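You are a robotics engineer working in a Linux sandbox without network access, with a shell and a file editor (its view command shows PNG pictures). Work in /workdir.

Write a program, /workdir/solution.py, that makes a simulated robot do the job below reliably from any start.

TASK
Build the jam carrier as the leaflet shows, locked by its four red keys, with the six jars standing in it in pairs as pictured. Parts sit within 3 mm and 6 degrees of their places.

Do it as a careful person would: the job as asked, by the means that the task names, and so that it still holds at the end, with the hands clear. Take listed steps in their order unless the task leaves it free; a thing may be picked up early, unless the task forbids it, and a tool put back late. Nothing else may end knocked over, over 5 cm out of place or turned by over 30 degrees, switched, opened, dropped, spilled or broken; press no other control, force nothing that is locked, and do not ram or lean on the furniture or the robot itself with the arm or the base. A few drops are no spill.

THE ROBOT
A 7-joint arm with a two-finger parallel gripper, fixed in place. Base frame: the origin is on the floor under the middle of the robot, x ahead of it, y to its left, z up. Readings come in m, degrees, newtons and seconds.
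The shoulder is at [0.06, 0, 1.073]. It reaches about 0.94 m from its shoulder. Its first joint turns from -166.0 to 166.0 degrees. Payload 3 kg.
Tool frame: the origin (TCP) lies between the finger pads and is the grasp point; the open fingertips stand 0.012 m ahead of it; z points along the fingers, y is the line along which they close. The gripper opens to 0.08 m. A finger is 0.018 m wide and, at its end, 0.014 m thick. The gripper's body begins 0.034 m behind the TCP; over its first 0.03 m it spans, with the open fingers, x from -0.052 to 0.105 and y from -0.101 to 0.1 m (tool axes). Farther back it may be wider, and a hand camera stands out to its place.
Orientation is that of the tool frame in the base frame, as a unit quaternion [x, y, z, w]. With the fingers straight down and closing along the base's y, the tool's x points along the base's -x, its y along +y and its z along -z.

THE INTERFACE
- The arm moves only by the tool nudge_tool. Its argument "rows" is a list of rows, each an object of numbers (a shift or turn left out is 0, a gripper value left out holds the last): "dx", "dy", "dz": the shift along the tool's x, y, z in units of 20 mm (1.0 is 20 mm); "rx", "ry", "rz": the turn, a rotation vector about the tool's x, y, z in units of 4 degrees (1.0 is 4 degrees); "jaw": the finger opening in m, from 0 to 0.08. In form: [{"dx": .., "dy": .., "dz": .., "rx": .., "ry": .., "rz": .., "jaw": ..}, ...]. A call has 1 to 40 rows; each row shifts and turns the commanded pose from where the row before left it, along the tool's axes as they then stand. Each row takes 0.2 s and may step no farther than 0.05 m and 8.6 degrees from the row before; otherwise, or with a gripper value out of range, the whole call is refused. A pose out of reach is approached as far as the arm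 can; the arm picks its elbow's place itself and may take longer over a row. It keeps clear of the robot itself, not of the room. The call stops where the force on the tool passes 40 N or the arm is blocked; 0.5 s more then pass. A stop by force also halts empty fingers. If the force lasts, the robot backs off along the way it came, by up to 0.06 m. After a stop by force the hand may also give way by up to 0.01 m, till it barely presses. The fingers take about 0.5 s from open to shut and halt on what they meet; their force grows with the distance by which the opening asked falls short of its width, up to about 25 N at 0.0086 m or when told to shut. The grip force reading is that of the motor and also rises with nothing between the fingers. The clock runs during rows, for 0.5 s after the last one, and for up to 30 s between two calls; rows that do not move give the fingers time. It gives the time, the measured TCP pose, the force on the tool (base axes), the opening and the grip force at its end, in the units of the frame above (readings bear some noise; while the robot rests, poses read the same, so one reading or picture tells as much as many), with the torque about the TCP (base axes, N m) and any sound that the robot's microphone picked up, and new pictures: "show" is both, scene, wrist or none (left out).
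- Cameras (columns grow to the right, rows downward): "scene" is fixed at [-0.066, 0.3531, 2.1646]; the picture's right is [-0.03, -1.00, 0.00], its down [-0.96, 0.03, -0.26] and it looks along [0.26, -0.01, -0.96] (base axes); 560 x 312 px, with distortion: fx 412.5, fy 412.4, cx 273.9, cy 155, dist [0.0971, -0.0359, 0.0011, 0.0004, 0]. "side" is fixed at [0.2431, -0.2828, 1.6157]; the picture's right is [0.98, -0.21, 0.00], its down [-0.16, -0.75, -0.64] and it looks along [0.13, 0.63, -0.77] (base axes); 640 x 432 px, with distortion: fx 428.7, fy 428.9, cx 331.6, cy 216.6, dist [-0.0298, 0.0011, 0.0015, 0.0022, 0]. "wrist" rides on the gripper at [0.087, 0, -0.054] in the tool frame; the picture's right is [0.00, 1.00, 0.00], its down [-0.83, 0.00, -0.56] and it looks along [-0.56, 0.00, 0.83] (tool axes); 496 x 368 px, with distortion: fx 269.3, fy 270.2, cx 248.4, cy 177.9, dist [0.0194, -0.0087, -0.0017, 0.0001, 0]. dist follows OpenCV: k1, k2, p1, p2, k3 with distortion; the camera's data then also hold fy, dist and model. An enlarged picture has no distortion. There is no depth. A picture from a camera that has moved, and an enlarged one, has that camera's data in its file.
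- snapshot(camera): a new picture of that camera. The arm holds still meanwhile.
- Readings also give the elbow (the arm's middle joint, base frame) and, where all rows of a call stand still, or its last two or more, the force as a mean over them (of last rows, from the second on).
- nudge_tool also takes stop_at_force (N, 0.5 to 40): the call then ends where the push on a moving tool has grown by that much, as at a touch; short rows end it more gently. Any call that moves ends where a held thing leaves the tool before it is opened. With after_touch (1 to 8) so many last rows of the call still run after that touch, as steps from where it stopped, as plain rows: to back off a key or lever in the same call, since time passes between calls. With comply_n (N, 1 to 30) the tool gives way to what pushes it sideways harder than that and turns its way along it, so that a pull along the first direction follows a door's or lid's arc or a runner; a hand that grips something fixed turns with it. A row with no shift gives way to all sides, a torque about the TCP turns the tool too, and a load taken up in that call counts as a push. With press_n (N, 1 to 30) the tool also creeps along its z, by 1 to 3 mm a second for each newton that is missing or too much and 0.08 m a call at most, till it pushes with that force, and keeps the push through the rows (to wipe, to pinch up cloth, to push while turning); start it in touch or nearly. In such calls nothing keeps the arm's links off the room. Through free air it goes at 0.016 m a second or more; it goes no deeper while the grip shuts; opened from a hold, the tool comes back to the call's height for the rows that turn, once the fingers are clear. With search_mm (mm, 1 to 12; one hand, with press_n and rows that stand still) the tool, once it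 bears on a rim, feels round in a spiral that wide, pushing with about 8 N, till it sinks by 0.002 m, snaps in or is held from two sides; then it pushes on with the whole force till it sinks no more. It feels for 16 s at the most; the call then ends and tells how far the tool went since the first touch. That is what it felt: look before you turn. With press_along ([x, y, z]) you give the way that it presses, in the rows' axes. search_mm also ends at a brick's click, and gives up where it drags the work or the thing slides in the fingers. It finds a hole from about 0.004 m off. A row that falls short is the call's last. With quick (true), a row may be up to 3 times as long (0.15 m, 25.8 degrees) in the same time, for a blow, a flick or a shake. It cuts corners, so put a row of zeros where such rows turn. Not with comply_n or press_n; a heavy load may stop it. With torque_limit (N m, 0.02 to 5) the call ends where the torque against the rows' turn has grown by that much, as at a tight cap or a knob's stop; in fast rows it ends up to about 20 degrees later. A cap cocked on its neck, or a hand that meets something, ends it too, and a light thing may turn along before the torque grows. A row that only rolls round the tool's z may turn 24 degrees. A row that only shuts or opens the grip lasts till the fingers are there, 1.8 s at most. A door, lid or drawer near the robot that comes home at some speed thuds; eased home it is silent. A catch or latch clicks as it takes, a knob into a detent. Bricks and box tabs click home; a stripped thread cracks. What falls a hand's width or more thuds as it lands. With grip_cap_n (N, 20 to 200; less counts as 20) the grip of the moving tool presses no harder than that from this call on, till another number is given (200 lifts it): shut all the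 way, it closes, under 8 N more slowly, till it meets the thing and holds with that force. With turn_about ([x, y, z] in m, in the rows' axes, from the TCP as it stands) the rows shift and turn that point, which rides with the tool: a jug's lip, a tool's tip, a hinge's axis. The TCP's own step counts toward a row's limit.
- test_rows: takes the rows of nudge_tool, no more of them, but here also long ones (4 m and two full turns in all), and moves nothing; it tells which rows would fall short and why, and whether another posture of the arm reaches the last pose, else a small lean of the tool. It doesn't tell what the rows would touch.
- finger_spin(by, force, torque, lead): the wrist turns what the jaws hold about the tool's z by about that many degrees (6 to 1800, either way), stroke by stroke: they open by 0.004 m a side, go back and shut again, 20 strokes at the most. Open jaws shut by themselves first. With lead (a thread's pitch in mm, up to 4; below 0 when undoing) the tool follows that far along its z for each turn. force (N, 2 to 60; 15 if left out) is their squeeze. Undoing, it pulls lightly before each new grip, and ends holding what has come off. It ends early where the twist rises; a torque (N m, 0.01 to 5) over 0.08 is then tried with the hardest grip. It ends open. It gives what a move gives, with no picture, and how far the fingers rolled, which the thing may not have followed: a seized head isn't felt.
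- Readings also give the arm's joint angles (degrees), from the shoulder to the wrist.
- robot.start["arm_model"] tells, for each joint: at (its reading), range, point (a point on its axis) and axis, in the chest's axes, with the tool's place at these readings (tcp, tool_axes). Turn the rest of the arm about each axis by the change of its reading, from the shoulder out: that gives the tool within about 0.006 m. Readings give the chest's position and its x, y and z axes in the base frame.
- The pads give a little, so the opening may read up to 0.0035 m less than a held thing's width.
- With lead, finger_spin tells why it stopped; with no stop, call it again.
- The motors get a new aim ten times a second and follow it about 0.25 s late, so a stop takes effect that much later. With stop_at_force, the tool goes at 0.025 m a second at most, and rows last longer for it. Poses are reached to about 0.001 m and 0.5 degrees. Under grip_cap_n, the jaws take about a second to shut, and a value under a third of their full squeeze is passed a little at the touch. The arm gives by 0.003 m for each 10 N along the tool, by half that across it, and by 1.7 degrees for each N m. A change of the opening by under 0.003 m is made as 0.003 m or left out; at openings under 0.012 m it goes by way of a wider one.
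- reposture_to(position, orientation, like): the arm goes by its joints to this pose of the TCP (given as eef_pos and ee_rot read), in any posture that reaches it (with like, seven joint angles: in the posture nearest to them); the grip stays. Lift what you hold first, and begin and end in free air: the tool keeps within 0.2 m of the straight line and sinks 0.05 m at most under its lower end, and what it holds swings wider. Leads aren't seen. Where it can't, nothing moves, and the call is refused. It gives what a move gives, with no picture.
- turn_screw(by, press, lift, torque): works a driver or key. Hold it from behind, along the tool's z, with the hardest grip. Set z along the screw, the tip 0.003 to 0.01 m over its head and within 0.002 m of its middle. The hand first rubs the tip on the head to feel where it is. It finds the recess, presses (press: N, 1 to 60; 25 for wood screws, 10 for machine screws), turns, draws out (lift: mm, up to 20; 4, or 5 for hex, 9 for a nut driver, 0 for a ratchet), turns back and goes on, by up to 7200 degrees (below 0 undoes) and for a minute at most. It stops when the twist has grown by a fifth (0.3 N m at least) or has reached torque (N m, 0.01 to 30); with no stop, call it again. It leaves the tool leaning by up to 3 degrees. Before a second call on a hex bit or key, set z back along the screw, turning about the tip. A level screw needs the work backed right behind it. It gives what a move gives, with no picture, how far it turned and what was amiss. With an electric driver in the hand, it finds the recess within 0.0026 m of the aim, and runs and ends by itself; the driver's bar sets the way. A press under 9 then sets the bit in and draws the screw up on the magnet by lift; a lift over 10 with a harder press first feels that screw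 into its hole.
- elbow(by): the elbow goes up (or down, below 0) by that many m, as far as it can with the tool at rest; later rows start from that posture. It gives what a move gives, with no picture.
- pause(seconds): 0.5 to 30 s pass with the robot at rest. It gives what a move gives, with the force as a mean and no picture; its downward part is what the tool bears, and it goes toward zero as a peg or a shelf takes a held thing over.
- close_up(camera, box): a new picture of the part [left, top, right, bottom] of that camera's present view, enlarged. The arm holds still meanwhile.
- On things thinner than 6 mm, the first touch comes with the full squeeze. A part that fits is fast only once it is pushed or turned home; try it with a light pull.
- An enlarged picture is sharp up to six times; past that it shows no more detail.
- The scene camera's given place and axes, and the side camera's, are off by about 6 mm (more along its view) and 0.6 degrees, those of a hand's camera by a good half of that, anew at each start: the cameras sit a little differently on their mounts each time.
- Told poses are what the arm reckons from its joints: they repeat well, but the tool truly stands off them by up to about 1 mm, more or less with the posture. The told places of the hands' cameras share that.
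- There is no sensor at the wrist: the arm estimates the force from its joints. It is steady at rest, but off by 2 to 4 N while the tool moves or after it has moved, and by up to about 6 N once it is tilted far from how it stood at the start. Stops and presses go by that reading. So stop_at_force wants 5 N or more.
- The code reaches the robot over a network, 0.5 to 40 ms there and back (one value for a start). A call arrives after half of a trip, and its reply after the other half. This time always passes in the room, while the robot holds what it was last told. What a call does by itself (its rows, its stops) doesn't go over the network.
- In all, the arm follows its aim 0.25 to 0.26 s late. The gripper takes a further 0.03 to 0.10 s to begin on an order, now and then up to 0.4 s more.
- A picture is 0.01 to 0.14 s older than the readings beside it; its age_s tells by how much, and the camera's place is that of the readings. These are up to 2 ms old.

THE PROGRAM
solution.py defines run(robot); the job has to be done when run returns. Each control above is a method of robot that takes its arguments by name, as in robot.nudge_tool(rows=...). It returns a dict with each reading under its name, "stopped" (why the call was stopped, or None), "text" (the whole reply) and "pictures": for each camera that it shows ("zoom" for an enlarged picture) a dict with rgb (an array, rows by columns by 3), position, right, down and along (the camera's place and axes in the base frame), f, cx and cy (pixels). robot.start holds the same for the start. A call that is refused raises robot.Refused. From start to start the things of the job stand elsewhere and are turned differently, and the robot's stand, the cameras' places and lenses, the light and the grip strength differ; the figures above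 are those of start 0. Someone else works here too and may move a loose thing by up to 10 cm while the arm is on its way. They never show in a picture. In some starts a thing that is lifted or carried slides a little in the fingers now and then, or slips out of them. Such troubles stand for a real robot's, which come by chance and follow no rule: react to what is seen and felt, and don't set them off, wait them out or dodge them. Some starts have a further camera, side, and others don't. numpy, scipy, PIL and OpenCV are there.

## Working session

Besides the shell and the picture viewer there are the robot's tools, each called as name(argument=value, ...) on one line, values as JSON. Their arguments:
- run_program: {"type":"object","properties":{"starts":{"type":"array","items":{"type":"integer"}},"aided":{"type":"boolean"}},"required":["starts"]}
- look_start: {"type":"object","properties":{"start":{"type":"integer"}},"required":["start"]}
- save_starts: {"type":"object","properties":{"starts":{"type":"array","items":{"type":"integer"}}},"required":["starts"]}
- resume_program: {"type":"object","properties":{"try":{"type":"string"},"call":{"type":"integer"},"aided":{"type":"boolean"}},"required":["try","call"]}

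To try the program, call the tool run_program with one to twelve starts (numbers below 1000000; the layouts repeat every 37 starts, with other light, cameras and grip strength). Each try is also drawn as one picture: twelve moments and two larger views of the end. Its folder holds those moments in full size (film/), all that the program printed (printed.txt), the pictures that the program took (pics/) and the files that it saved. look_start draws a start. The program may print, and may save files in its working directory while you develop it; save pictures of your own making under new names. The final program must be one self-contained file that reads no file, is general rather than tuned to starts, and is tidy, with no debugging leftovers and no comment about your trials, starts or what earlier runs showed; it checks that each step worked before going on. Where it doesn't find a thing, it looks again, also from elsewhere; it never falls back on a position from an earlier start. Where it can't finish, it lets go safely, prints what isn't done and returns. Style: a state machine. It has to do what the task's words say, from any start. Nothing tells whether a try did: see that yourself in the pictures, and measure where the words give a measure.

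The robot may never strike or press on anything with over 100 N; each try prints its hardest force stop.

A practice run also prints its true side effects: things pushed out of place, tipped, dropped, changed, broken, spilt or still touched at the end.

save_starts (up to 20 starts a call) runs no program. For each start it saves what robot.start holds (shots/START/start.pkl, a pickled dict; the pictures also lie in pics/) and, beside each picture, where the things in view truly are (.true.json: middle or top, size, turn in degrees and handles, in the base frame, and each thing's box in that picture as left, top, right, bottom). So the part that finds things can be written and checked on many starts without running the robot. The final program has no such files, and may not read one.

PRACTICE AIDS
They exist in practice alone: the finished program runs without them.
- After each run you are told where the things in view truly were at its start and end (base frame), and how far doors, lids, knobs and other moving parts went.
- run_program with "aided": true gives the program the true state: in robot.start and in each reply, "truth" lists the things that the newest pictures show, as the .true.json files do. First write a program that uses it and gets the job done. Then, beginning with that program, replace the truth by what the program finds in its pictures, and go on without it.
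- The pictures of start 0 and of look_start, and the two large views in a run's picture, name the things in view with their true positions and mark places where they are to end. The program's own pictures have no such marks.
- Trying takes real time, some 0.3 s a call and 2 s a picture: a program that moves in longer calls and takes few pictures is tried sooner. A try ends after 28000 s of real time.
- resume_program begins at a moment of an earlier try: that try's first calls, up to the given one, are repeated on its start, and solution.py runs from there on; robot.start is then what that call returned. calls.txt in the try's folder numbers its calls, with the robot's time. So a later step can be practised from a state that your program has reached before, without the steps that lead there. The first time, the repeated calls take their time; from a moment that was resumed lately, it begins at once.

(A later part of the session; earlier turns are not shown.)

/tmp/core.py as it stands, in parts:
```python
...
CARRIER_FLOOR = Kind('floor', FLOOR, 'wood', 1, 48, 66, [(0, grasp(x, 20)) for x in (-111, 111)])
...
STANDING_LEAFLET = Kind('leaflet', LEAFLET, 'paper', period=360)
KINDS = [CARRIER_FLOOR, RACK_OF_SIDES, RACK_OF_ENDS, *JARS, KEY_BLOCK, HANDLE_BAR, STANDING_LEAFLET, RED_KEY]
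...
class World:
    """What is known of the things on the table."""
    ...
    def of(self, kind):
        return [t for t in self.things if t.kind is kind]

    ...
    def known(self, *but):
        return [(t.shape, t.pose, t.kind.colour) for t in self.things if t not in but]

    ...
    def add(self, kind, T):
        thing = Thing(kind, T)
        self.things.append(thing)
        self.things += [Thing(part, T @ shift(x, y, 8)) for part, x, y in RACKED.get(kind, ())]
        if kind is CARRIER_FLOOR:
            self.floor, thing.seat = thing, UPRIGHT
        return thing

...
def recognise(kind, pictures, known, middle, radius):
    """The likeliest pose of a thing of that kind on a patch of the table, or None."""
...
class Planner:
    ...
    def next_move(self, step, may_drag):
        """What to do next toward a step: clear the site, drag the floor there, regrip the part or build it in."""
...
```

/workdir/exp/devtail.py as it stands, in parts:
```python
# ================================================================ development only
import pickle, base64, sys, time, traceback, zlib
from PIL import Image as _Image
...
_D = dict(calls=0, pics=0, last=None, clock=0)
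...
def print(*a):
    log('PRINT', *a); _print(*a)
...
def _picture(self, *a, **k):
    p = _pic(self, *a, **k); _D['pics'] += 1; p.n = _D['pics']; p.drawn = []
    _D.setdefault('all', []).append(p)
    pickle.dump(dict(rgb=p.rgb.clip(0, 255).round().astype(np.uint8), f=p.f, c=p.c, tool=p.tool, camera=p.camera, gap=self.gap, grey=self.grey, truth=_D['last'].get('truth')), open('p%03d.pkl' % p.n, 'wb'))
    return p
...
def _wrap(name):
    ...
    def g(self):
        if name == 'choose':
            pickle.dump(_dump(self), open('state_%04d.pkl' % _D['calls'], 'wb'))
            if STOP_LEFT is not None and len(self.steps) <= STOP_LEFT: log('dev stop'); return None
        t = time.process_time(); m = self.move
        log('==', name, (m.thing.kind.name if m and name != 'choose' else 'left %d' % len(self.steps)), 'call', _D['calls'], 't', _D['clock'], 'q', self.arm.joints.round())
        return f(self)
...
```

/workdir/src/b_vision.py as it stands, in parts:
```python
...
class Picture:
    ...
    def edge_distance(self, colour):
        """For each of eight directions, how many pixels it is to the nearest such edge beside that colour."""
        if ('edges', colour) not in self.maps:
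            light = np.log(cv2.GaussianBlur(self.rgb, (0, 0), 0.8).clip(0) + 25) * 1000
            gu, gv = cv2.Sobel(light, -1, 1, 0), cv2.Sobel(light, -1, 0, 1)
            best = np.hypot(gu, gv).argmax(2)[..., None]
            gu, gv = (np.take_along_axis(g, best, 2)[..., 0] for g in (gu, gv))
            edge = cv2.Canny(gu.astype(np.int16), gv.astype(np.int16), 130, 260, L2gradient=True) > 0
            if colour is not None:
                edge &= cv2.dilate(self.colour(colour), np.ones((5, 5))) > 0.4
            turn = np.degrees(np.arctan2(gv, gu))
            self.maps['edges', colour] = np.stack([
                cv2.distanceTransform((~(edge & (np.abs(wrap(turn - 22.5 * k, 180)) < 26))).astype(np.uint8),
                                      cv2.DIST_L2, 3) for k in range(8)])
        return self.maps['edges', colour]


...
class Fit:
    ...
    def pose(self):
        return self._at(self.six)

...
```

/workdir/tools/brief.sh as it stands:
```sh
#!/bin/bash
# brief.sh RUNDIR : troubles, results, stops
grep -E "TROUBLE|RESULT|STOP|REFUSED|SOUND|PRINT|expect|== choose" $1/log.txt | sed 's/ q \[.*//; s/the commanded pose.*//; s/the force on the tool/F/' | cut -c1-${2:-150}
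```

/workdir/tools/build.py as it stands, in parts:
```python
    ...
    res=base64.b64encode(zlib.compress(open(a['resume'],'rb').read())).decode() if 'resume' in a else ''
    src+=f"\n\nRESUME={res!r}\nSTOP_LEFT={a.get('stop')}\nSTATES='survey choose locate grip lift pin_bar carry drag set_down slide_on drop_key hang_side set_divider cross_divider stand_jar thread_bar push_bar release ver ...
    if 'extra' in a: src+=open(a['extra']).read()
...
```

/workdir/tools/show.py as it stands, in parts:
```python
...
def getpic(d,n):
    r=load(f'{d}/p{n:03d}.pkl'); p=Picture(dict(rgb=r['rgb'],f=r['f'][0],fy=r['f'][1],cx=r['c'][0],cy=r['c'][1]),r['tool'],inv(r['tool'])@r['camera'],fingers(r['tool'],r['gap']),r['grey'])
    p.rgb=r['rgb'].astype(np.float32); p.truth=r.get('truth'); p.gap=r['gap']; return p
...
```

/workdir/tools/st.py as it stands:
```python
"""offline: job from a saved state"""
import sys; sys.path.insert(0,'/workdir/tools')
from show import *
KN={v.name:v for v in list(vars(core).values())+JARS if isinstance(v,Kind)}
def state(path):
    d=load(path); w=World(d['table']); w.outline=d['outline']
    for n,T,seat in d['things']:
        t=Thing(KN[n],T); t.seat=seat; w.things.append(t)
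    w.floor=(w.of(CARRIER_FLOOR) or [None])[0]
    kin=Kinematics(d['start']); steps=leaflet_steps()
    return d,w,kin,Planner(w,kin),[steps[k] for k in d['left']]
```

run_program(starts=[0,2,3,5,7,8,9,10,11,12])

```text
start 0: the program did not end by itself; ended at 478 s after 263 calls; force stops 0; side effects: none; picture: runs/018_start0/film.png
truly, at the start (base frame, m): carrier floor middle [0.348, 0.467, 0.752], turned -45.0 degrees; carrier end middle [0.205, 0.699, 0.827], turned -68.0 degrees; carrier side middle [0.082, 0.605, 0.771], turned -45.0 degrees; short divider middle [-0.025, 0.598, 0.766], turned -45.0 degrees; carrier end middle [0.251, 0.718, 0.827], turned -68.0 degrees; carrier side middle [0.11, 0.633, 0.771], turned -45.0 degrees; short divider middle [0.076, 0.498, 0.766], turned -45.0 degrees; long divider middle [0.054, 0.576, 0.769], turned -45.0 degrees; handle bar middle [0.263, 0.347, 0.748], turned 132.0 degrees; wooden key middle [0.444, 0.314, 0.759], turned -170.0 degrees; wooden key middle [0.481, 0.146, 0.763], turned -45.0 degrees; wooden key middle [0.397, 0.152, 0.759], turned 159.0 degrees; wooden key middle [0.488, 0.064, 0.759], turned 104.0 degrees; damson jam jar middle [0.735, 0.398, 0.777], turned 13.0 degrees; damson jam jar middle [0.511, 0.256, 0.777], turned -85.0 degrees; quince jam jar middle [0.638, 0.046, 0.777], turned -9.0 degrees
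truly, at the end (base frame, m): carrier floor middle [0.467, 0.48, 0.752], turned -15.0 degrees; carrier end middle [0.559, 0.454, 0.819], turned -105.0 degrees; carrier side middle [0.082, 0.605, 0.771], turned -45.0 degrees; short divider middle [-0.025, 0.598, 0.766], turned -45.0 degrees; carrier end middle [0.375, 0.505, 0.819], turned -105.0 degrees; carrier side middle [0.11, 0.633, 0.771], turned -45.0 degrees; short divider middle [0.076, 0.498, 0.766], turned -45.0 degrees; long divider middle [0.054, 0.576, 0.769], turned -45.0 degrees; handle bar middle [0.263, 0.347, 0.748], turned 132.0 degrees; wooden key middle [0.362, 0.508, 0.763], turned -14.0 degrees; wooden key middle [0.481, 0.146, 0.763], turned -45.0 degrees; wooden key middle [0.397, 0.152, 0.759], turned 159.0 degrees; wooden key middle [0.572, 0.451, 0.763], turned 164.0 degrees; damson jam jar middle [0.735, 0.398, 0.777], turned 13.0 degrees; damson jam jar middle [0.511, 0.256, 0.777], turned -85.0 degrees; quince jam jar middle [0.638, 0.046, 0.777], turned -9.0 degrees

start 2: the program ran to its end; ended at 1290 s after 765 calls; force stops 2, the hardest at 40 N; side effects: none; picture: runs/018_start2/film.png
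truly, at the start (base frame, m): carrier floor middle [0.511, -0.33, 0.752], turned -57.0 degrees; carrier end middle [0.715, -0.249, 0.827], turned -124.0 degrees; carrier side middle [0.645, -0.079, 0.771], turned -140.0 degrees; short divider middle [0.649, 0.027, 0.766], turned -140.0 degrees; carrier end middle [0.756, -0.278, 0.827], turned -124.0 degrees; carrier side middle [0.671, -0.11, 0.771], turned -140.0 degrees; short divider middle [0.539, -0.063, 0.766], turned -140.0 degrees; long divider middle [0.62, -0.049, 0.769], turned -140.0 degrees; handle bar middle [0.285, -0.278, 0.748], turned -141.0 degrees; wooden key middle [0.305, -0.487, 0.759], turned -108.0 degrees; wooden key middle [0.277, -0.383, 0.759], turned -158.0 degrees; wooden key middle [0.073, -0.484, 0.759], turned 61.0 degrees; wooden key middle [0.127, -0.573, 0.748], turned 76.0 degrees; damson jam jar middle [0.419, -0.662, 0.777], turned 123.0 degrees; damson jam jar middle [0.382, -0.409, 0.777], turned -57.0 degrees; quince jam jar middle [0.264, -0.669, 0.777], turned -104.0 degrees
truly, at the end (base frame, m): carrier floor middle [0.541, -0.442, 0.752], turned -117.0 degrees; carrier end middle [0.498, -0.526, 0.82], turned -27.0 degrees; carrier side middle [0.484, -0.412, 0.787], turned -117.0 degrees; short divider middle [0.527, -0.468, 0.782], turned 153.0 degrees; carrier end middle [0.585, -0.357, 0.819], turned -27.0 degrees; carrier side middle [0.598, -0.471, 0.787], turned 63.0 degrees; short divider middle [0.555, -0.414, 0.782], turned 153.0 degrees; long divider middle [0.541, -0.442, 0.779], turned -117.0 degrees; handle bar middle [0.542, -0.44, 0.876], turned 63.0 degrees; wooden key middle [0.492, -0.537, 0.883], turned -117.0 degrees; wooden key middle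 [0.591, -0.345, 0.763], turned 63.0 degrees; wooden key middle [0.491, -0.539, 0.763], turned 62.0 degrees; wooden key middle [0.592, -0.344, 0.882], turned 63.0 degrees; damson jam jar middle [0.485, -0.482, 0.801], turned -157.0 degrees; damson jam jar middle [0.541, -0.513, 0.801], turned -76.0 degrees; quince jam jar middle [0.512, -0.426, 0.801], turned -6.0 degrees
steps left 0 troubles 6

start 3: the simulator could not run this start; take another

start 5: the simulator could not run this start; take another

start 7: the program did not end by itself; ended at 22 s after 16 calls; force stops 0; side effects: none; picture: runs/018_start7/film.png
truly, at the start (base frame, m): carrier floor middle [0.298, 0.382, 0.752], turned 152.0 degrees; carrier end middle [0.179, 0.654, 0.827], turned -33.0 degrees; carrier side middle [0.052, 0.597, 0.771], turned -50.0 degrees; short divider middle [-0.055, 0.599, 0.766], turned -50.0 degrees; carrier end middle [0.206, 0.696, 0.827], turned -33.0 degrees; carrier side middle [0.083, 0.623, 0.771], turned -50.0 degrees; short divider middle [0.037, 0.491, 0.766], turned -50.0 degrees; long divider middle [0.022, 0.571, 0.769], turned -50.0 degrees; handle bar middle [0.175, 0.313, 0.748], turned -47.0 degrees; wooden key middle [0.368, 0.128, 0.759], turned -105.0 degrees; wooden key middle [0.368, 0.207, 0.759], turned 94.0 degrees; wooden key middle [0.449, 0.005, 0.759], turned -124.0 degrees; wooden key middle [0.56, -0.026, 0.759], turned -142.0 degrees; damson jam jar middle [0.625, 0.218, 0.777], turned 132.0 degrees; damson jam jar middle [0.471, 0.231, 0.777], turned 94.0 degrees; quince jam jar middle [0.58, 0.068, 0.777], turned 63.0 degrees
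truly, at the end (base frame, m): carrier floor middle [0.298, 0.382, 0.752], turned 152.0 degrees; carrier end middle [0.179, 0.654, 0.827], turned -33.0 degrees; carrier side middle [0.052, 0.597, 0.771], turned -50.0 degrees; short divider middle [-0.055, 0.599, 0.766], turned -50.0 degrees; carrier end middle [0.206, 0.696, 0.827], turned -33.0 degrees; carrier side middle [0.083, 0.623, 0.771], turned -50.0 degrees; short divider middle [0.037, 0.491, 0.766], turned -50.0 degrees; long divider middle [0.022, 0.571, 0.769], turned -50.0 degrees; handle bar middle [0.175, 0.313, 0.748], turned -47.0 degrees; wooden key middle [0.368, 0.128, 0.759], turned -105.0 degrees; wooden key middle [0.368, 0.207, 0.759], turned 94.0 degrees; wooden key middle [0.449, 0.005, 0.759], turned -124.0 degrees; wooden key middle [0.56, -0.026, 0.759], turned -142.0 degrees; damson jam jar middle [0.625, 0.218, 0.777], turned 132.0 degrees; damson jam jar middle [0.471, 0.231, 0.777], turned 94.0 degrees; quince jam jar middle [0.58, 0.068, 0.777], turned 63.0 degrees

start 8: the simulator could not run this start; take another

start 9: the simulator could not run this start; take another

start 10: the program did not end by itself; ended at 55 s after 23 calls; force stops 0; side effects: none; picture: runs/018_start10/film.png
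truly, at the start (base frame, m): carrier floor middle [0.44, 0.517, 0.752], turned 78.0 degrees; carrier end middle [0.261, 0.709, 0.827], turned -54.0 degrees; carrier side middle [0.112, 0.642, 0.771], turned -46.0 degrees; short divider middle [0.005, 0.637, 0.766], turned -46.0 degrees; carrier end middle [0.301, 0.738, 0.827], turned -54.0 degrees; carrier side middle [0.141, 0.67, 0.771], turned -46.0 degrees; short divider middle [0.104, 0.535, 0.766], turned -46.0 degrees; long divider middle [0.083, 0.614, 0.769], turned -46.0 degrees; handle bar middle [0.271, 0.388, 0.748], turned -36.0 degrees; wooden key middle [0.575, 0.297, 0.759], turned -164.0 degrees; wooden key middle [0.448, 0.222, 0.763], turned -47.0 degrees; wooden key middle [0.643, 0.219, 0.759], turned -107.0 degrees; wooden key middle [0.637, 0.145, 0.759], turned 73.0 degrees; damson jam jar middle [0.723, 0.44, 0.777], turned 134.0 degrees; damson jam jar middle [0.528, 0.343, 0.777], turned 43.0 degrees; quince jam jar middle [0.75, 0.151, 0.777], turned 87.0 degrees
truly, at the end (base frame, m): carrier floor middle [0.44, 0.517, 0.752], turned 78.0 degrees; carrier end middle [0.261, 0.709, 0.827], turned -54.0 degrees; carrier side middle [0.112, 0.642, 0.771], turned -46.0 degrees; short divider middle [0.005, 0.637, 0.766], turned -46.0 degrees; carrier end middle [0.301, 0.738, 0.827], turned -54.0 degrees; carrier side middle [0.141, 0.67, 0.771], turned -46.0 degrees; short divider middle [0.104, 0.535, 0.766], turned -46.0 degrees; long divider middle [0.083, 0.614, 0.769], turned -46.0 degrees; handle bar middle [0.271, 0.388, 0.748], turned -36.0 degrees; wooden key middle [0.575, 0.297, 0.759], turned -164.0 degrees; wooden key middle [0.448, 0.222, 0.763], turned -47.0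 degrees; wooden key middle [0.643, 0.219, 0.759], turned -107.0 degrees; wooden key middle [0.637, 0.145, 0.759], turned 73.0 degrees; damson jam jar middle [0.723, 0.44, 0.777], turned 134.0 degrees; damson jam jar middle [0.528, 0.343, 0.777], turned 43.0 degrees; quince jam jar middle [0.75, 0.151, 0.777], turned 87.0 degrees

start 11: the simulator could not run this start; take another

start 12: the program ran to its end; ended at 551 s after 281 calls; force stops 4, the hardest at 45 N; side effects: jc key is still touched; picture: runs/018_start12/film.png
truly, at the start (base frame, m): carrier floor middle [0.422, 0.559, 0.752], turned 147.0 degrees; carrier end middle [0.265, 0.756, 0.827], turned -38.0 degrees; carrier side middle [0.152, 0.701, 0.771], turned -45.0 degrees; short divider middle [0.045, 0.695, 0.766], turned -45.0 degrees; carrier end middle [0.295, 0.796, 0.827], turned -38.0 degrees; carrier side middle [0.18, 0.729, 0.771], turned -45.0 degrees; short divider middle [0.145, 0.594, 0.766], turned -45.0 degrees; long divider middle [0.124, 0.673, 0.769], turned -45.0 degrees; handle bar middle [0.325, 0.452, 0.748], turned -37.0 degrees; wooden key middle [0.482, 0.33, 0.759], turned 143.0 degrees; wooden key middle [0.628, 0.221, 0.759], turned -35.0 degrees; wooden key middle [0.518, 0.167, 0.759], turned -172.0 degrees; wooden key middle [0.595, 0.09, 0.759], turned 114.0 degrees; damson jam jar middle [0.76, 0.386, 0.777], turned -149.0 degrees; damson jam jar middle [0.598, 0.341, 0.777], turned 5.0 degrees; quince jam jar middle [0.739, 0.132, 0.777], turned -19.0 degrees
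truly, at the end (base frame, m): carrier floor middle [0.544, 0.518, 0.752], turned 136.0 degrees; carrier end middle [0.614, 0.451, 0.819], turned 46.0 degrees; carrier side middle [0.152, 0.701, 0.771], turned -45.0 degrees; short divider middle [0.045, 0.695, 0.766], turned -45.0 degrees; carrier end middle [0.475, 0.583, 0.819], turned -134.0 degrees; carrier side middle [0.18, 0.729, 0.771], turned -45.0 degrees; short divider middle [0.145, 0.594, 0.766], turned -45.0 degrees; long divider middle [0.124, 0.673, 0.769], turned -45.0 degrees; handle bar middle [0.325, 0.452, 0.748], turned -37.0 degrees; wooden key middle [0.482, 0.33, 0.759], turned 143.0 degrees; wooden key middle [0.46, 0.602, 0.801], turned -45.0 degrees; wooden key middle [0.466, 0.593, 0.763], turned 136.0 degrees; wooden key middle [0.623, 0.442, 0.763], turned 136.0 degrees; damson jam jar middle [0.76, 0.386, 0.777], turned -149.0 degrees; damson jam jar middle [0.749, 0.216, 0.777], turned -120.0 degrees; quince jam jar middle [0.739, 0.132, 0.777], turned -19.0 degrees
Stopped because the hand did not get through: stopped in row 8: the force on the tool passed its limit at 43 N (the readings are from after the stop); the commanded pose is now the measured one. Not done: key, side, side, long divider, short divider, short divider, quince jar, quince jar, damson jar, damson jar, tomato jar, tomato jar, bar, bar, key, key
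steps left 16 troubles 5
```

```bash
cd /workdir; ls runs | tail -12 | tr '\n' ' '; for s in 0 7 10; do echo "--- $s"; cat runs/018_start$s/printed.txt | tail -3 | cut -c1-200; tail -2 runs/018_start$s/log.txt | cut -c1-150; done; free -m; df -h /workdir | tail -1; du -sh runs; dmesg 2>/dev/null | tail -3; cat /sys/fs/cgroup/memory.events /sys/fs/cgroup/memory.max /sys/fs/cgroup/memory.peak 2>/dev/null | tr '\n' ' '
```

```text
016_start6 017_start6 018_start0 018_start10 018_start11 018_start12 018_start2 018_start3 018_start5 018_start7 018_start8 018_start9 --- 0
fit measure KEY [84, 85, 86] six [1.5 -0.3 -0.3 0.3 -1.5 -1.3] sup 0.57 n 95
fit measure KEY [84, 85, 86] six [1.4 -0.3 -0.3 0.5 -1.6 -2.] sup 0.52 n 87
--- 7
== survey left 19 call 0 t 0 q [44. -15. 0. 137. 0. 58. 44.]
--- 10
== survey left 19 call 0 t 0 q [49. -2. 1. 128. 0. 54. 49.]
fit sight KEY [9, 10] six [-0. 0. 0. 0.2 0.4 -0.2] sup 0.50 n 309
               total        used        free      shared  buff/cache   available
Mem:            3984         331        3688          13         178        3653
Swap:              0           0           0
/dev/vda        252G  2.7G   79G   4% /
1.3G	runs
```

```bash
cd /workdir; tools/brief.sh runs/018_start2 120 | grep -v "^expect" | grep -v "== choose" | head -40
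```

```text
RESULT end True [-0.8 0.2 1.3 -0.1 0.1 -0.2] sup 0.71 n 360
TROUBLE the end does not go in call 149 pic 53
RESULT end True [1.7 -0.5 0.3 0.3 -0.6 0.4] sup 0.70 n 393
RESULT key False [2.7 0.6 -0.6 -0. 1.8 0.6] sup 0.68 n 47
TROUBLE the key is not in its place call 202 pic 70
STOP nudge_tool stopped in row 17: F passed its limit at 40 N (the readings are from after the stop); 
TROUBLE the arm was stopped on its way: stopped in row 17: F passed its limit at 40 N (the readings are from after the s
STOP nudge_tool stopped in row 4: F passed its limit at 40 N (the readings are from after the stop); 
TROUBLE the arm was stopped on its way: stopped in row 4: F passed its limit at 40 N (the readings are from after the st
RESULT key True [1.1 -0.3 -0.4 0.5 0.3 -1.2] sup 0.76 n 68
RESULT key True [-0.8 0.4 -0.1 0.4 -1. 1.4] sup 0.57 n 103
RESULT side True [0.5 -0.2 -0.2 -0.3 0.2 -0.1] sup 0.80 n 368
RESULT side True [0.3 -0.5 0. -0.3 0.3 -0.1] sup 0.78 n 337
RESULT long divider True [0.4 0.1 -0.7 0.3 -0.1 0.2] sup 0.79 n 233
RESULT short divider True [0.6 -0.4 0.7 -0.5 -0. -0.1] sup 0.82 n 227
RESULT short divider True [0.8 0. -0.5 -0.2 -0.1 0.3] sup 0.89 n 203
RESULT quince jar True [-1. -0.8 -0. 0.3 -0.2 0.] sup 0.90 n 195
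RESULT quince jar True [0.1 1.1 -0. -0.1 0.2 0.] sup 0.90 n 202
RESULT damson jar True [-2.3 -0.5 -0.5 -0.1 -0.6 0.] sup 0.74 n 116
TROUBLE the damson jar is not where it was call 538 pic 179
RESULT damson jar True [-1. -0.7 -0.5 1.2 -1.4 0.] sup 0.80 n 73
RESULT tomato jar True [0.7 0.1 -0.5 0.9 0.1 0.] sup 0.62 n 106
RESULT tomato jar True [1.2 -1. -0.9 -0.1 -0.5 -0.] sup 0.56 n 72
RESULT bar True [-1.7 -0.4 -0.6 -0.1 -1.3 -0.7] sup 0.75 n 393
RESULT bar True [-1.1 -0.3 -0.4 -0.4 0.3 -0.] sup 0.76 n 364
TROUBLE the key does not go in call 697 pic 231
RESULT key True [-0.5 0.3 -2.3 0.2 -0.8 0.1] sup 0.75 n 102
RESULT key True [1.5 0.1 -1.9 0.4 -1.9 -0.2] sup 0.72 n 115
```

```bash
cd /workdir; python tools/show.py runs/018_start2 68 69 70 71r 230 231 242r 243r 244r c3; ls runs/018_start2/p2[34]* | tail -1; sed -n '/call 202 pic 70/,+22p' runs/018_start2/log.txt | cut -c1-140
```

```text
runs/018_start2/p249.pkl
TROUBLE the key is not in its place call 202 pic 70
== recover key call 202 t 442.3 q [-42. 21. -16. 108. 7. 52. -49.]
move recover True err [0.4 -0.4 0.6] ang 0.26 F [-0.4 0.9 -0.5] gap 69.9
== choose left 17 call 204 t 445.6 q [-41. 19. -16. 106. 6. 56. -48.]
== locate key call 204 t 445.6 q [-41. 19. -16. 106. 6. 56. -48.]
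STOP nudge_tool stopped in row 17: the force on the tool passed its limit at 40 N (the readings are from after the stop); the commanded pose
move follow False err [0.5 0.5 15.8] ang 0.30 F [1.6 1.3 0.6] gap 40.0
TROUBLE the arm was stopped on its way: stopped in row 17: the force on the tool passed its limit at 40 N (the readings are from after the s
== recover key call 205 t 450.4 q [-65. 52. 6. 66. 28. 87. -131.]
move recover True err [0. -0.3 0.4] ang 0.00 F [0.6 2.3 -1.2] gap 40.0
== choose left 17 call 207 t 453.3 q [-65. 48. 7. 64. 28. 93. -128.]
== locate key call 207 t 453.3 q [-65. 48. 7. 64. 28. 93. -128.]
STOP nudge_tool stopped in row 4: the force on the tool passed its limit at 40 N (the readings are from after the stop); the commanded pose 
move follow False err [1.2 -1. 16.2] ang 0.67 F [-0.7 1.9 -1.] gap 40.0
TROUBLE the arm was stopped on its way: stopped in row 4: the force on the tool passed its limit at 40 N (the readings are from after the st
== recover key call 208 t 455.5 q [-65. 53. 7. 65. 28. 87. -131.]
move recover True err [-0.2 0.1 0.9] ang 0.07 F [0.3 2.4 -1.6] gap 40.0
== choose left 17 call 210 t 458.4 q [-66. 48. 7. 63. 28. 93. -128.]
== locate key call 210 t 458.4 q [-66. 48. 7. 63. 28. 93. -128.]
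fit sight KEY [72] six [-1.4 0.5 -1. 0.1 -0.1 -0.3] sup 0.78 n 99
fit sight KEY [72, 73] six [-0.1 -0.1 0. -0. 0.2 0.7] sup 0.54 n 209
== grip key call 216 t 463.5 q [-65. 61. 7. 64. 26. 81. -134.]
move grip True err [-0.2 0. 0.] ang 0.29 F [-0.8 3. 0.1] gap 27.8
```

View /workdir/pics/m.png

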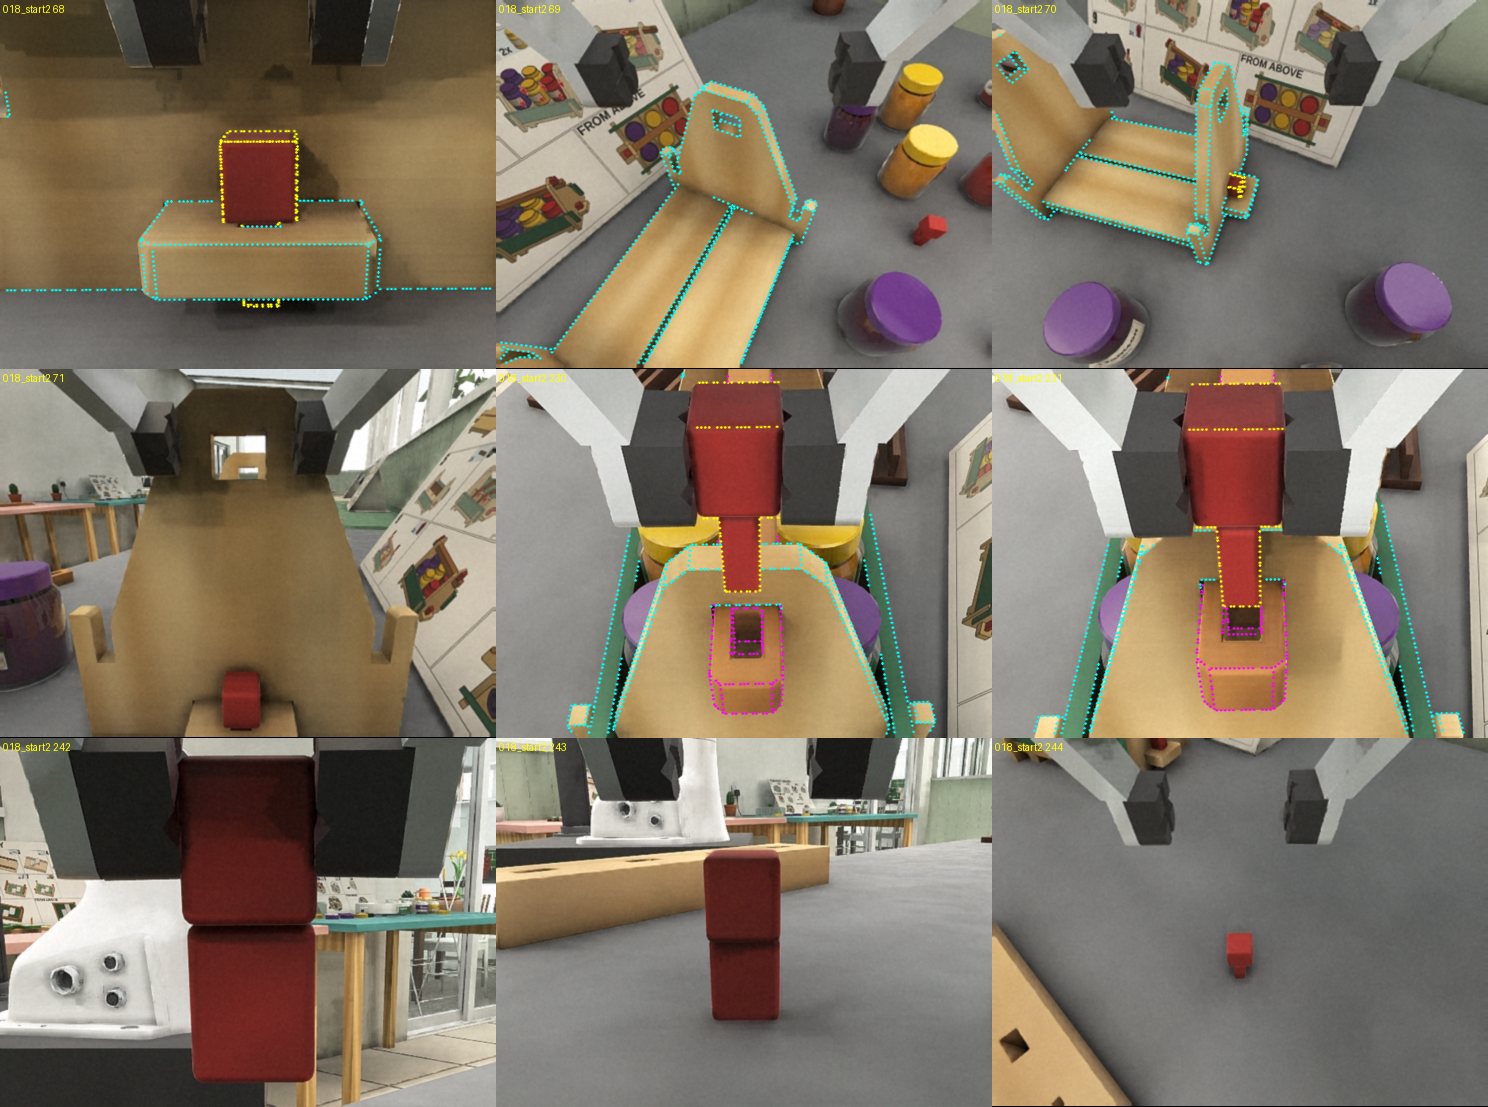

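```bash
cd /workdir; tools/brief.sh runs/018_start12 110 | grep -v "== choose" | head -14; echo; grep -B12 "the end does not go in" runs/018_start2/log.txt | cut -c1-150; echo; grep -B16 "the key does not go in" runs/018_start2/log.txt | grep -v see_held | cut -c1-160; grep -B8 "RESULT key False" runs/018_start12/log.txt | grep fit | cut -c1-110
```

```text
expect 1.0 of 4.0 [-0.2 0.5 0.7 0.1 -0.1 0.1]
expect 1.2 of 3.0 [0.2 0.5 0.8 0.2 0.1 -0.1]
RESULT end True [-0. 0.6 1.4 -0.2 0.1 0.1] sup 0.79 n 364
expect 0.7 of 4.0 [-0.1 0.1 -0.1 0.3 -0.1 0.3]
expect 1.7 of 3.0 [0. -0.5 -0.7 0.3 -0.2 0.]
RESULT end True [-0. -0.4 0.2 0.2 -0. -0.4] sup 0.78 n 384
expect 0.7 of 3.0 [-0.6 0.1 -0.3 -0.1 0.1 -0.2]
RESULT key True [1.3 -0.4 -0.4 -0.1 0.8 -0.3] sup 0.65 n 91
REFUSED reposture_to it found no way there; nothing moved [75.57913597955825, 24.398029181011594, -47.35, 109.
TROUBLE the arm was stopped on its way: None call 197 pic 69
REFUSED reposture_to it found no way there; nothing moved [87.30361541323218, 50.19071124227802, -66.747787610
expect 0.4 of 3.0 [0.2 -0.1 0.3 0.1 -0.1 -0.2]
RESULT key False [-3.5 -0.1 -1.4 -0.1 -5.4 2.] sup 0.73 n 62
TROUBLE the key is not in its place call 224 pic 75

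move go True err [-0.2 -0.7 2.7] ang 0.51 F [-1.1 2.7 6.3] gap 10.0 part-seat [46.9 -2. 1.7 -0.5 -0. -0.2]
fit see_held END [51] six [1.1 -0. -1.3 0. -0.2 0.] sup 0.95 n 187
fit see_carrier group [51] six [0.4 0.5 0.4 -0. 0. -0.2] sup 0.86 n 222
move slide True err [0.4 -0.9 0.4] ang 0.16 F [0.7 -1.2 1.6] gap 10.0 part-seat [40.8 -1.2 1. -0.4 -0. 0.]
move slide True err [-0.7 -0.6 0.3] ang 0.36 F [2. -0.8 4.5] gap 10.0 part-seat [24.3 -0.7 0.9 -0.4 -0.4 0.]
fit see_held END [52] six [0.1 0. -0.1 -0.4 -0. 0.2] sup 0.95 n 186
fit see_carrier group [52] six [0.2 -0.6 0.1 -0.1 0. -0.] sup 0.72 n 220
expect 2.3 of 4.0 [1.3 -0.1 1.4 -0.4 -0.8 -0.1]
move slide True err [0.4 -0.5 0.3] ang 0.48 F [4. 0.1 2.3] gap 10.0 part-seat [-2.3 -0.5 1.4 -0.4 -1.3 0.1]
fit see_held END [53] six [0.2 -0. -0.1 -0.3 -0.1 0.1] sup 0.91 n 186
fit see_carrier group [53] six [-2. -0.1 0.7 -0. 0. 0.3] sup 0.78 n 235
expect 4.2 of 3.0 [0.4 -0.7 0.9 -0.5 -1.6 -0.2]
TROUBLE the end does not go in call 149 pic 53

== grip key call 684 t 1180.0 q [-60. 28. -4. 127. 5. 26. -139.]
move grip True err [-0.3 0.3 0.4] ang 0.27 F [-0.9 1. 2.] gap 27.5
== lift key call 686 t 1183.0 q [-60. 31. -3. 126. 6. 23. -140.]
== carry key call 688 t 1185.8 q [-59. 18. -4. 128. 3. 35. -138.]
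== pin_bar key call 690 t 1188.2 q [-49. 28. -3. 89. 1. 62. -115.]
fit see_carrier group [230] six [-0.5 -0.2 1.3 -0. 0.2 0.] sup 0.82 n 282
fit pin_bar BAR [230] six [-0.4 0.2 -0.2 -0.1 0. -0.1] sup 0.72 n 118
fit see_carrier group [231] six [0.1 0.7 1.3 0.1 0.2 0.1] sup 0.81 n 248
fit pin_bar BAR [231] six [-0.4 0. -0.3 -0.1 0. -0.1] sup 0.77 n 106
move go True err [-0.5 -0.4 0.4] ang 0.17 F [-0.9 -0. 0.8] gap 15.9 part-seat [-0.8 -0.7 21. 0. -0.2 -0.1]
move go True err [0. -0.3 1.3] ang 0.26 F [-0.1 -0.5 5.1] gap 15.9 part-seat [-0.3 -0.7 16.9 -0.2 -0.2 -0.1]
move push True err [-0.5 -0.5 5.1] ang 0.21 F [-0.4 -0.6 12.1] gap 15.9 part-seat [-0.8 -0.8 16.7 -0.2 -0. -0.1]
expect 5.2 of 2.5 [-0.5 -0.6 5.1 -0.2 -0. -0.1]
TROUBLE the key does not go in call 697 pic 231
fit see_carrier group [73, 74, 75] six [-1.9 0.4 0.9 0.1 -0. -0.2] sup 0.80 n 815
fit measure KEY [73, 74, 75] six [0.8 -0.1 -0.1 -0.1 0.4 -0.3] sup 0.56 n 89
fit measure KEY [73, 74, 75] six [3.5 0.1 -1.4 0.1 5.4 2.] sup 0.73 n 62
```

```bash
cd /workdir; sed -n '/== carry key call 18/,/== drop_key/p' runs/018_start12/log.txt | cut -c1-210 | head -14
python - <<'E'
import sys; sys.path.insert(0,'tools'); from rep import rep
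rep('exp/devtail.py',("    _D.setdefault('all', []).append(p)\n",""),
("'t', _D['clock'], 'q', self.arm.joints.round())","'t', _D['clock'], 'cpu %.0f' % t, 'mb', resource.getrusage(0).ru_maxrss >> 10, 'q', self.arm.joints.round())"),
("import pickle, base64,","import resource, pickle, base64,"))
rep('src/b_vision.py',("""                                      cv2.DIST_L2, 3) for k in range(8)])""","""                                      cv2.DIST_L2, 3) for k in range(8)]).clip(0, 255).round().astype(np.uint8)"""))
E
cat > /tmp/m.py <<'E'
import sys; sys.path.insert(0,'/workdir/tools')
import resource,time
from st import *
def mb(s): print(s,resource.getrusage(0).ru_maxrss>>10,'MB cpu %.1f wall %.1f'%(time.process_time(),time.time()-t0))
t0=time.time(); mb('import')
d='runs/018_start2'
pics=[getpic(d,n) for n in range(1,9)]
st,w,kin,pl,steps=state(sorted(glob.glob(d+'/state_0*'))[0]); W=World(w.table); mid=w.floor.pose[:3,3]
W.add(CARRIER_FLOOR,w.floor.pose)
for kind in KINDS:
    while len(W.of(kind))<kind.count: W.add(kind,recognise(kind,pics,W.known(),*((w.of(kind)[0].pose[:3,3],300) if kind is STANDING_LEAFLET else (mid,650))))
    mb(kind.name)
pl.next_move(steps[0],True); mb('plan')
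E
python /tmp/m.py
```

```text
import 89 MB cpu 0.5 wall 0.0
floor 110 MB cpu 0.6 wall 0.0
rack of the sides 172 MB cpu 1.9 wall 1.3
rack of the ends 196 MB cpu 3.0 wall 2.4
damson jar 214 MB cpu 4.7 wall 4.1
quince jar 230 MB cpu 5.6 wall 5.0
tomato jar 240 MB cpu 6.4 wall 5.8
key block 242 MB cpu 6.9 wall 6.3
bar 244 MB cpu 7.3 wall 6.7
leaflet 264 MB cpu 10.2 wall 9.6
key 266 MB cpu 26.4 wall 25.5
plan 266 MB cpu 34.3 wall 33.5
```

```bash
cd /workdir; grep -n -B4 -A14 -m1 REFUSED runs/018_start12/log.txt | grep -v "^.*fit " | cut -c1-230; grep -E "^== (drop_key|cross_div|release short|thread|push_bar|pin_bar)" runs/018_start{0,2,12}/log.txt runs/016_start{1,6}/log.txt | sed 's/runs.//; s/.log.txt:==//; s/call.* q//'
```

```text
133-move grip True err [0.4 -0.3 -0.] ang 0.16 F [-0.3 -1.3 -0.5] gap 28.1
134-== lift key call 191 t 387.7 q [45. 27. -22. 134. -162. 16. -176.]
135-== carry key call 193 t 390.2 q [58. 13. -40. 138. -148. 5. -196.]
137:REFUSED reposture_to it found no way there; nothing moved [75.57913597955825, 24.398029181011594, -47.35, 109.61643031137828, -44.1894021780209, 43.24823754235013, 98.410289399069]
138-move _repose False err [-34.2 83. -24.2] ang 15.73 F [-0.4 -1.9 -1.4] gap 15.2 part-seat [-411. 165.3 232.7 2.2 9.2 23.7]
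139-TROUBLE the arm was stopped on its way: None call 197 pic 69
140-== recover key call 197 t 396.5 q [81. 49. -72. 95. -163. -32. -142.]
141-move recover False err [1.3 0.6 -18.3] ang 0.11 F [0.2 -0.5 -1.6] gap 15.2 part-seat [-409.7 165.8 239.4 2.2 9.1 23.7]
142-== carry key call 199 t 399.3 q [82. 48. -73. 96. -164. -33. -142.]
144-REFUSED reposture_to it found no way there; nothing moved [87.30361541323218, 50.19071124227802, -66.74778761061947, 85.88330616955392, -106.95622866436713, 5.347869331927711, -61.335860194668385]
145-== drop_key key call 205 t 418.0 q [96. 63. -49. 72. 6. 69. 104.]
150-move go True err [0. -0.6 0.4] ang 0.20 F [1.5 -2. -0.2] gap 15.2 part-seat [-2.9 -0.5 22.9 0.1 1.9 -0.1]
151-move go True err [-0.2 -0.3 0.6] ang 0.13 F [-0.1 -1.3 -1.5] gap 15.2 part-seat [-3.2 -0.2 21.6 0.1 2. -0.1]
018_start0 drop_key key  [31. 55. 2. 62. 26. 90. -137.]
018_start0 drop_key key  [111. 31. -45. 122. -29. 36. 110.]
018_start2 drop_key key  [-65. 52. 8. 68. 26. 83. -131.]
018_start2 drop_key key  [-56. 54. -8. 64. 38. 90. -135.]
018_start2 drop_key key  [18. 42. -48. 108. -10. 45. 104.]
018_start2 cross_divider short divider  [-30. 20. -8. 121. 138. 14. 37.]
018_start2 release short divider  [-28. 32. -12. 119. 147. 24. 29.]
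018_start2 cross_divider short divider  [-38. 21. -6. 120. 125. 17. 45.]
018_start2 release short divider  [-38. 34. -8. 116. 138. 25. 32.]
018_start2 thread_bar bar  [11. 25. -29. 102. -7. 60. 104.]
018_start2 push_bar bar  [-31. 31. -11. 105. 11. 45. 70.]
018_start2 pin_bar key  [-49. 28. -3. 89. 1. 62. -115.]
018_start2 pin_bar key  [-50. 30. -2. 87. 3. 64. -116.]
018_start2 pin_bar key  [-18. 18. -15. 105. 4. 57. 82.]
018_start12 drop_key key  [17. 52. 18. 72. 23. 71. -117.]
018_start12 drop_key key  [96. 63. -49. 72. 6. 69. 104.]
018_start12 drop_key key  [94. 62. -45. 71. 2. 70. 106.]
018_start12 drop_key key  [93. 61. -44. 71. 1. 69. 107.]
018_start12 drop_key key  [93. 61. -43. 72. 0. 68. 107.]
016_start1 drop_key key  [24. 31. 3. 105. 36. 67. -136.]
016_start1 drop_key key  [120. 41. -55. 116. -5. 50. 111.]
016_start1 drop_key key  [122. 43. -56. 115. -2. 51. 109.]
016_start1 drop_key key  [126. 50. -62. 115. 9. 52. 103.]
016_start1 drop_key key  [126. 50. -62. 114. 9. 52. 103.]
016_start1 drop_key key  [126. 50. -62. 115. 9. 52. 102.]
016_start1 drop_key key  [125. 49. -61. 114. 8. 52. 104.]
016_start1 drop_key key  [125. 49. -62. 114. 8. 52. 104.]
016_start1 drop_key key  [124. 49. -61. 114. 8. 52. 104.]
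016_start6 drop_key key  [33. 34. 9. 101. 36. 63. -128.]
016_start6 drop_key key  [120. 48. -48. 98. -1. 60. 111.]
016_start6 cross_divider short divider  [22. 21. 38. 126. -138. 13. -51.]
016_start6 release short divider  [23. 37. 37. 124. -150. 24. -46.]
016_start6 cross_divider short divider  [117. 28. -52. 127. 124. 12. 78.]
016_start6 release short divider  [116. 47. -51. 124. 144. 24. 69.]
```

```bash
cd /workdir; ls runs/018_start2 | grep -v -E '^(p[0-9]|state)'; ls runs/018_start2/film runs/018_start2/pics | head -20 | tr '\n' ' '; du -sh runs/018_start2/pics; grep "^== " runs/018_start2/log.txt | awk '{for(i=1;i<=NF;i++) if($i=="t") t=$(i+1); if(p) s[p]+=t-t0; n[p]++; p=$2; t0=t} END{for(k in s) printf "%s %d (%d)  ",k,s[k],n[k]}'
```

```text
calls.txt
film
film.png
fits.pkl
log.txt
pics
printed.txt
solution.py
runs/018_start2/film: 00_0s.png 01_24s.png 02_98s.png 03_219s.png 04_271s.png 05_338s.png 06_423s.png 07_527s.png 08_677s.png 09_878s.png 10_1082s.png 11_1290s.png  runs/018_start2/pics: 000_scene.json 000_scene.png 000_side.json 000_side.png 000_wrist.json 70M	runs/018_start2/pics
verify 154 (26)  carry 171 (26)  locate 244 (28)  survey 143 (1)  drag 4 (1)  stand_jar 31 (6)  hang_side 22 (2)  push_bar 18 (1)  drop_key 32 (3)  choose 0 (29)  set_divider 8 (1)  cross_divider 28 (2)  lift 96 (24)  release 108 (26)  set_down 21 (5)  pin_bar 30 (3)  recover 21 (6)  slide_on 41 (3)  thread_bar 19 (1)  search 6 (1)  grip 80 (26)  
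```

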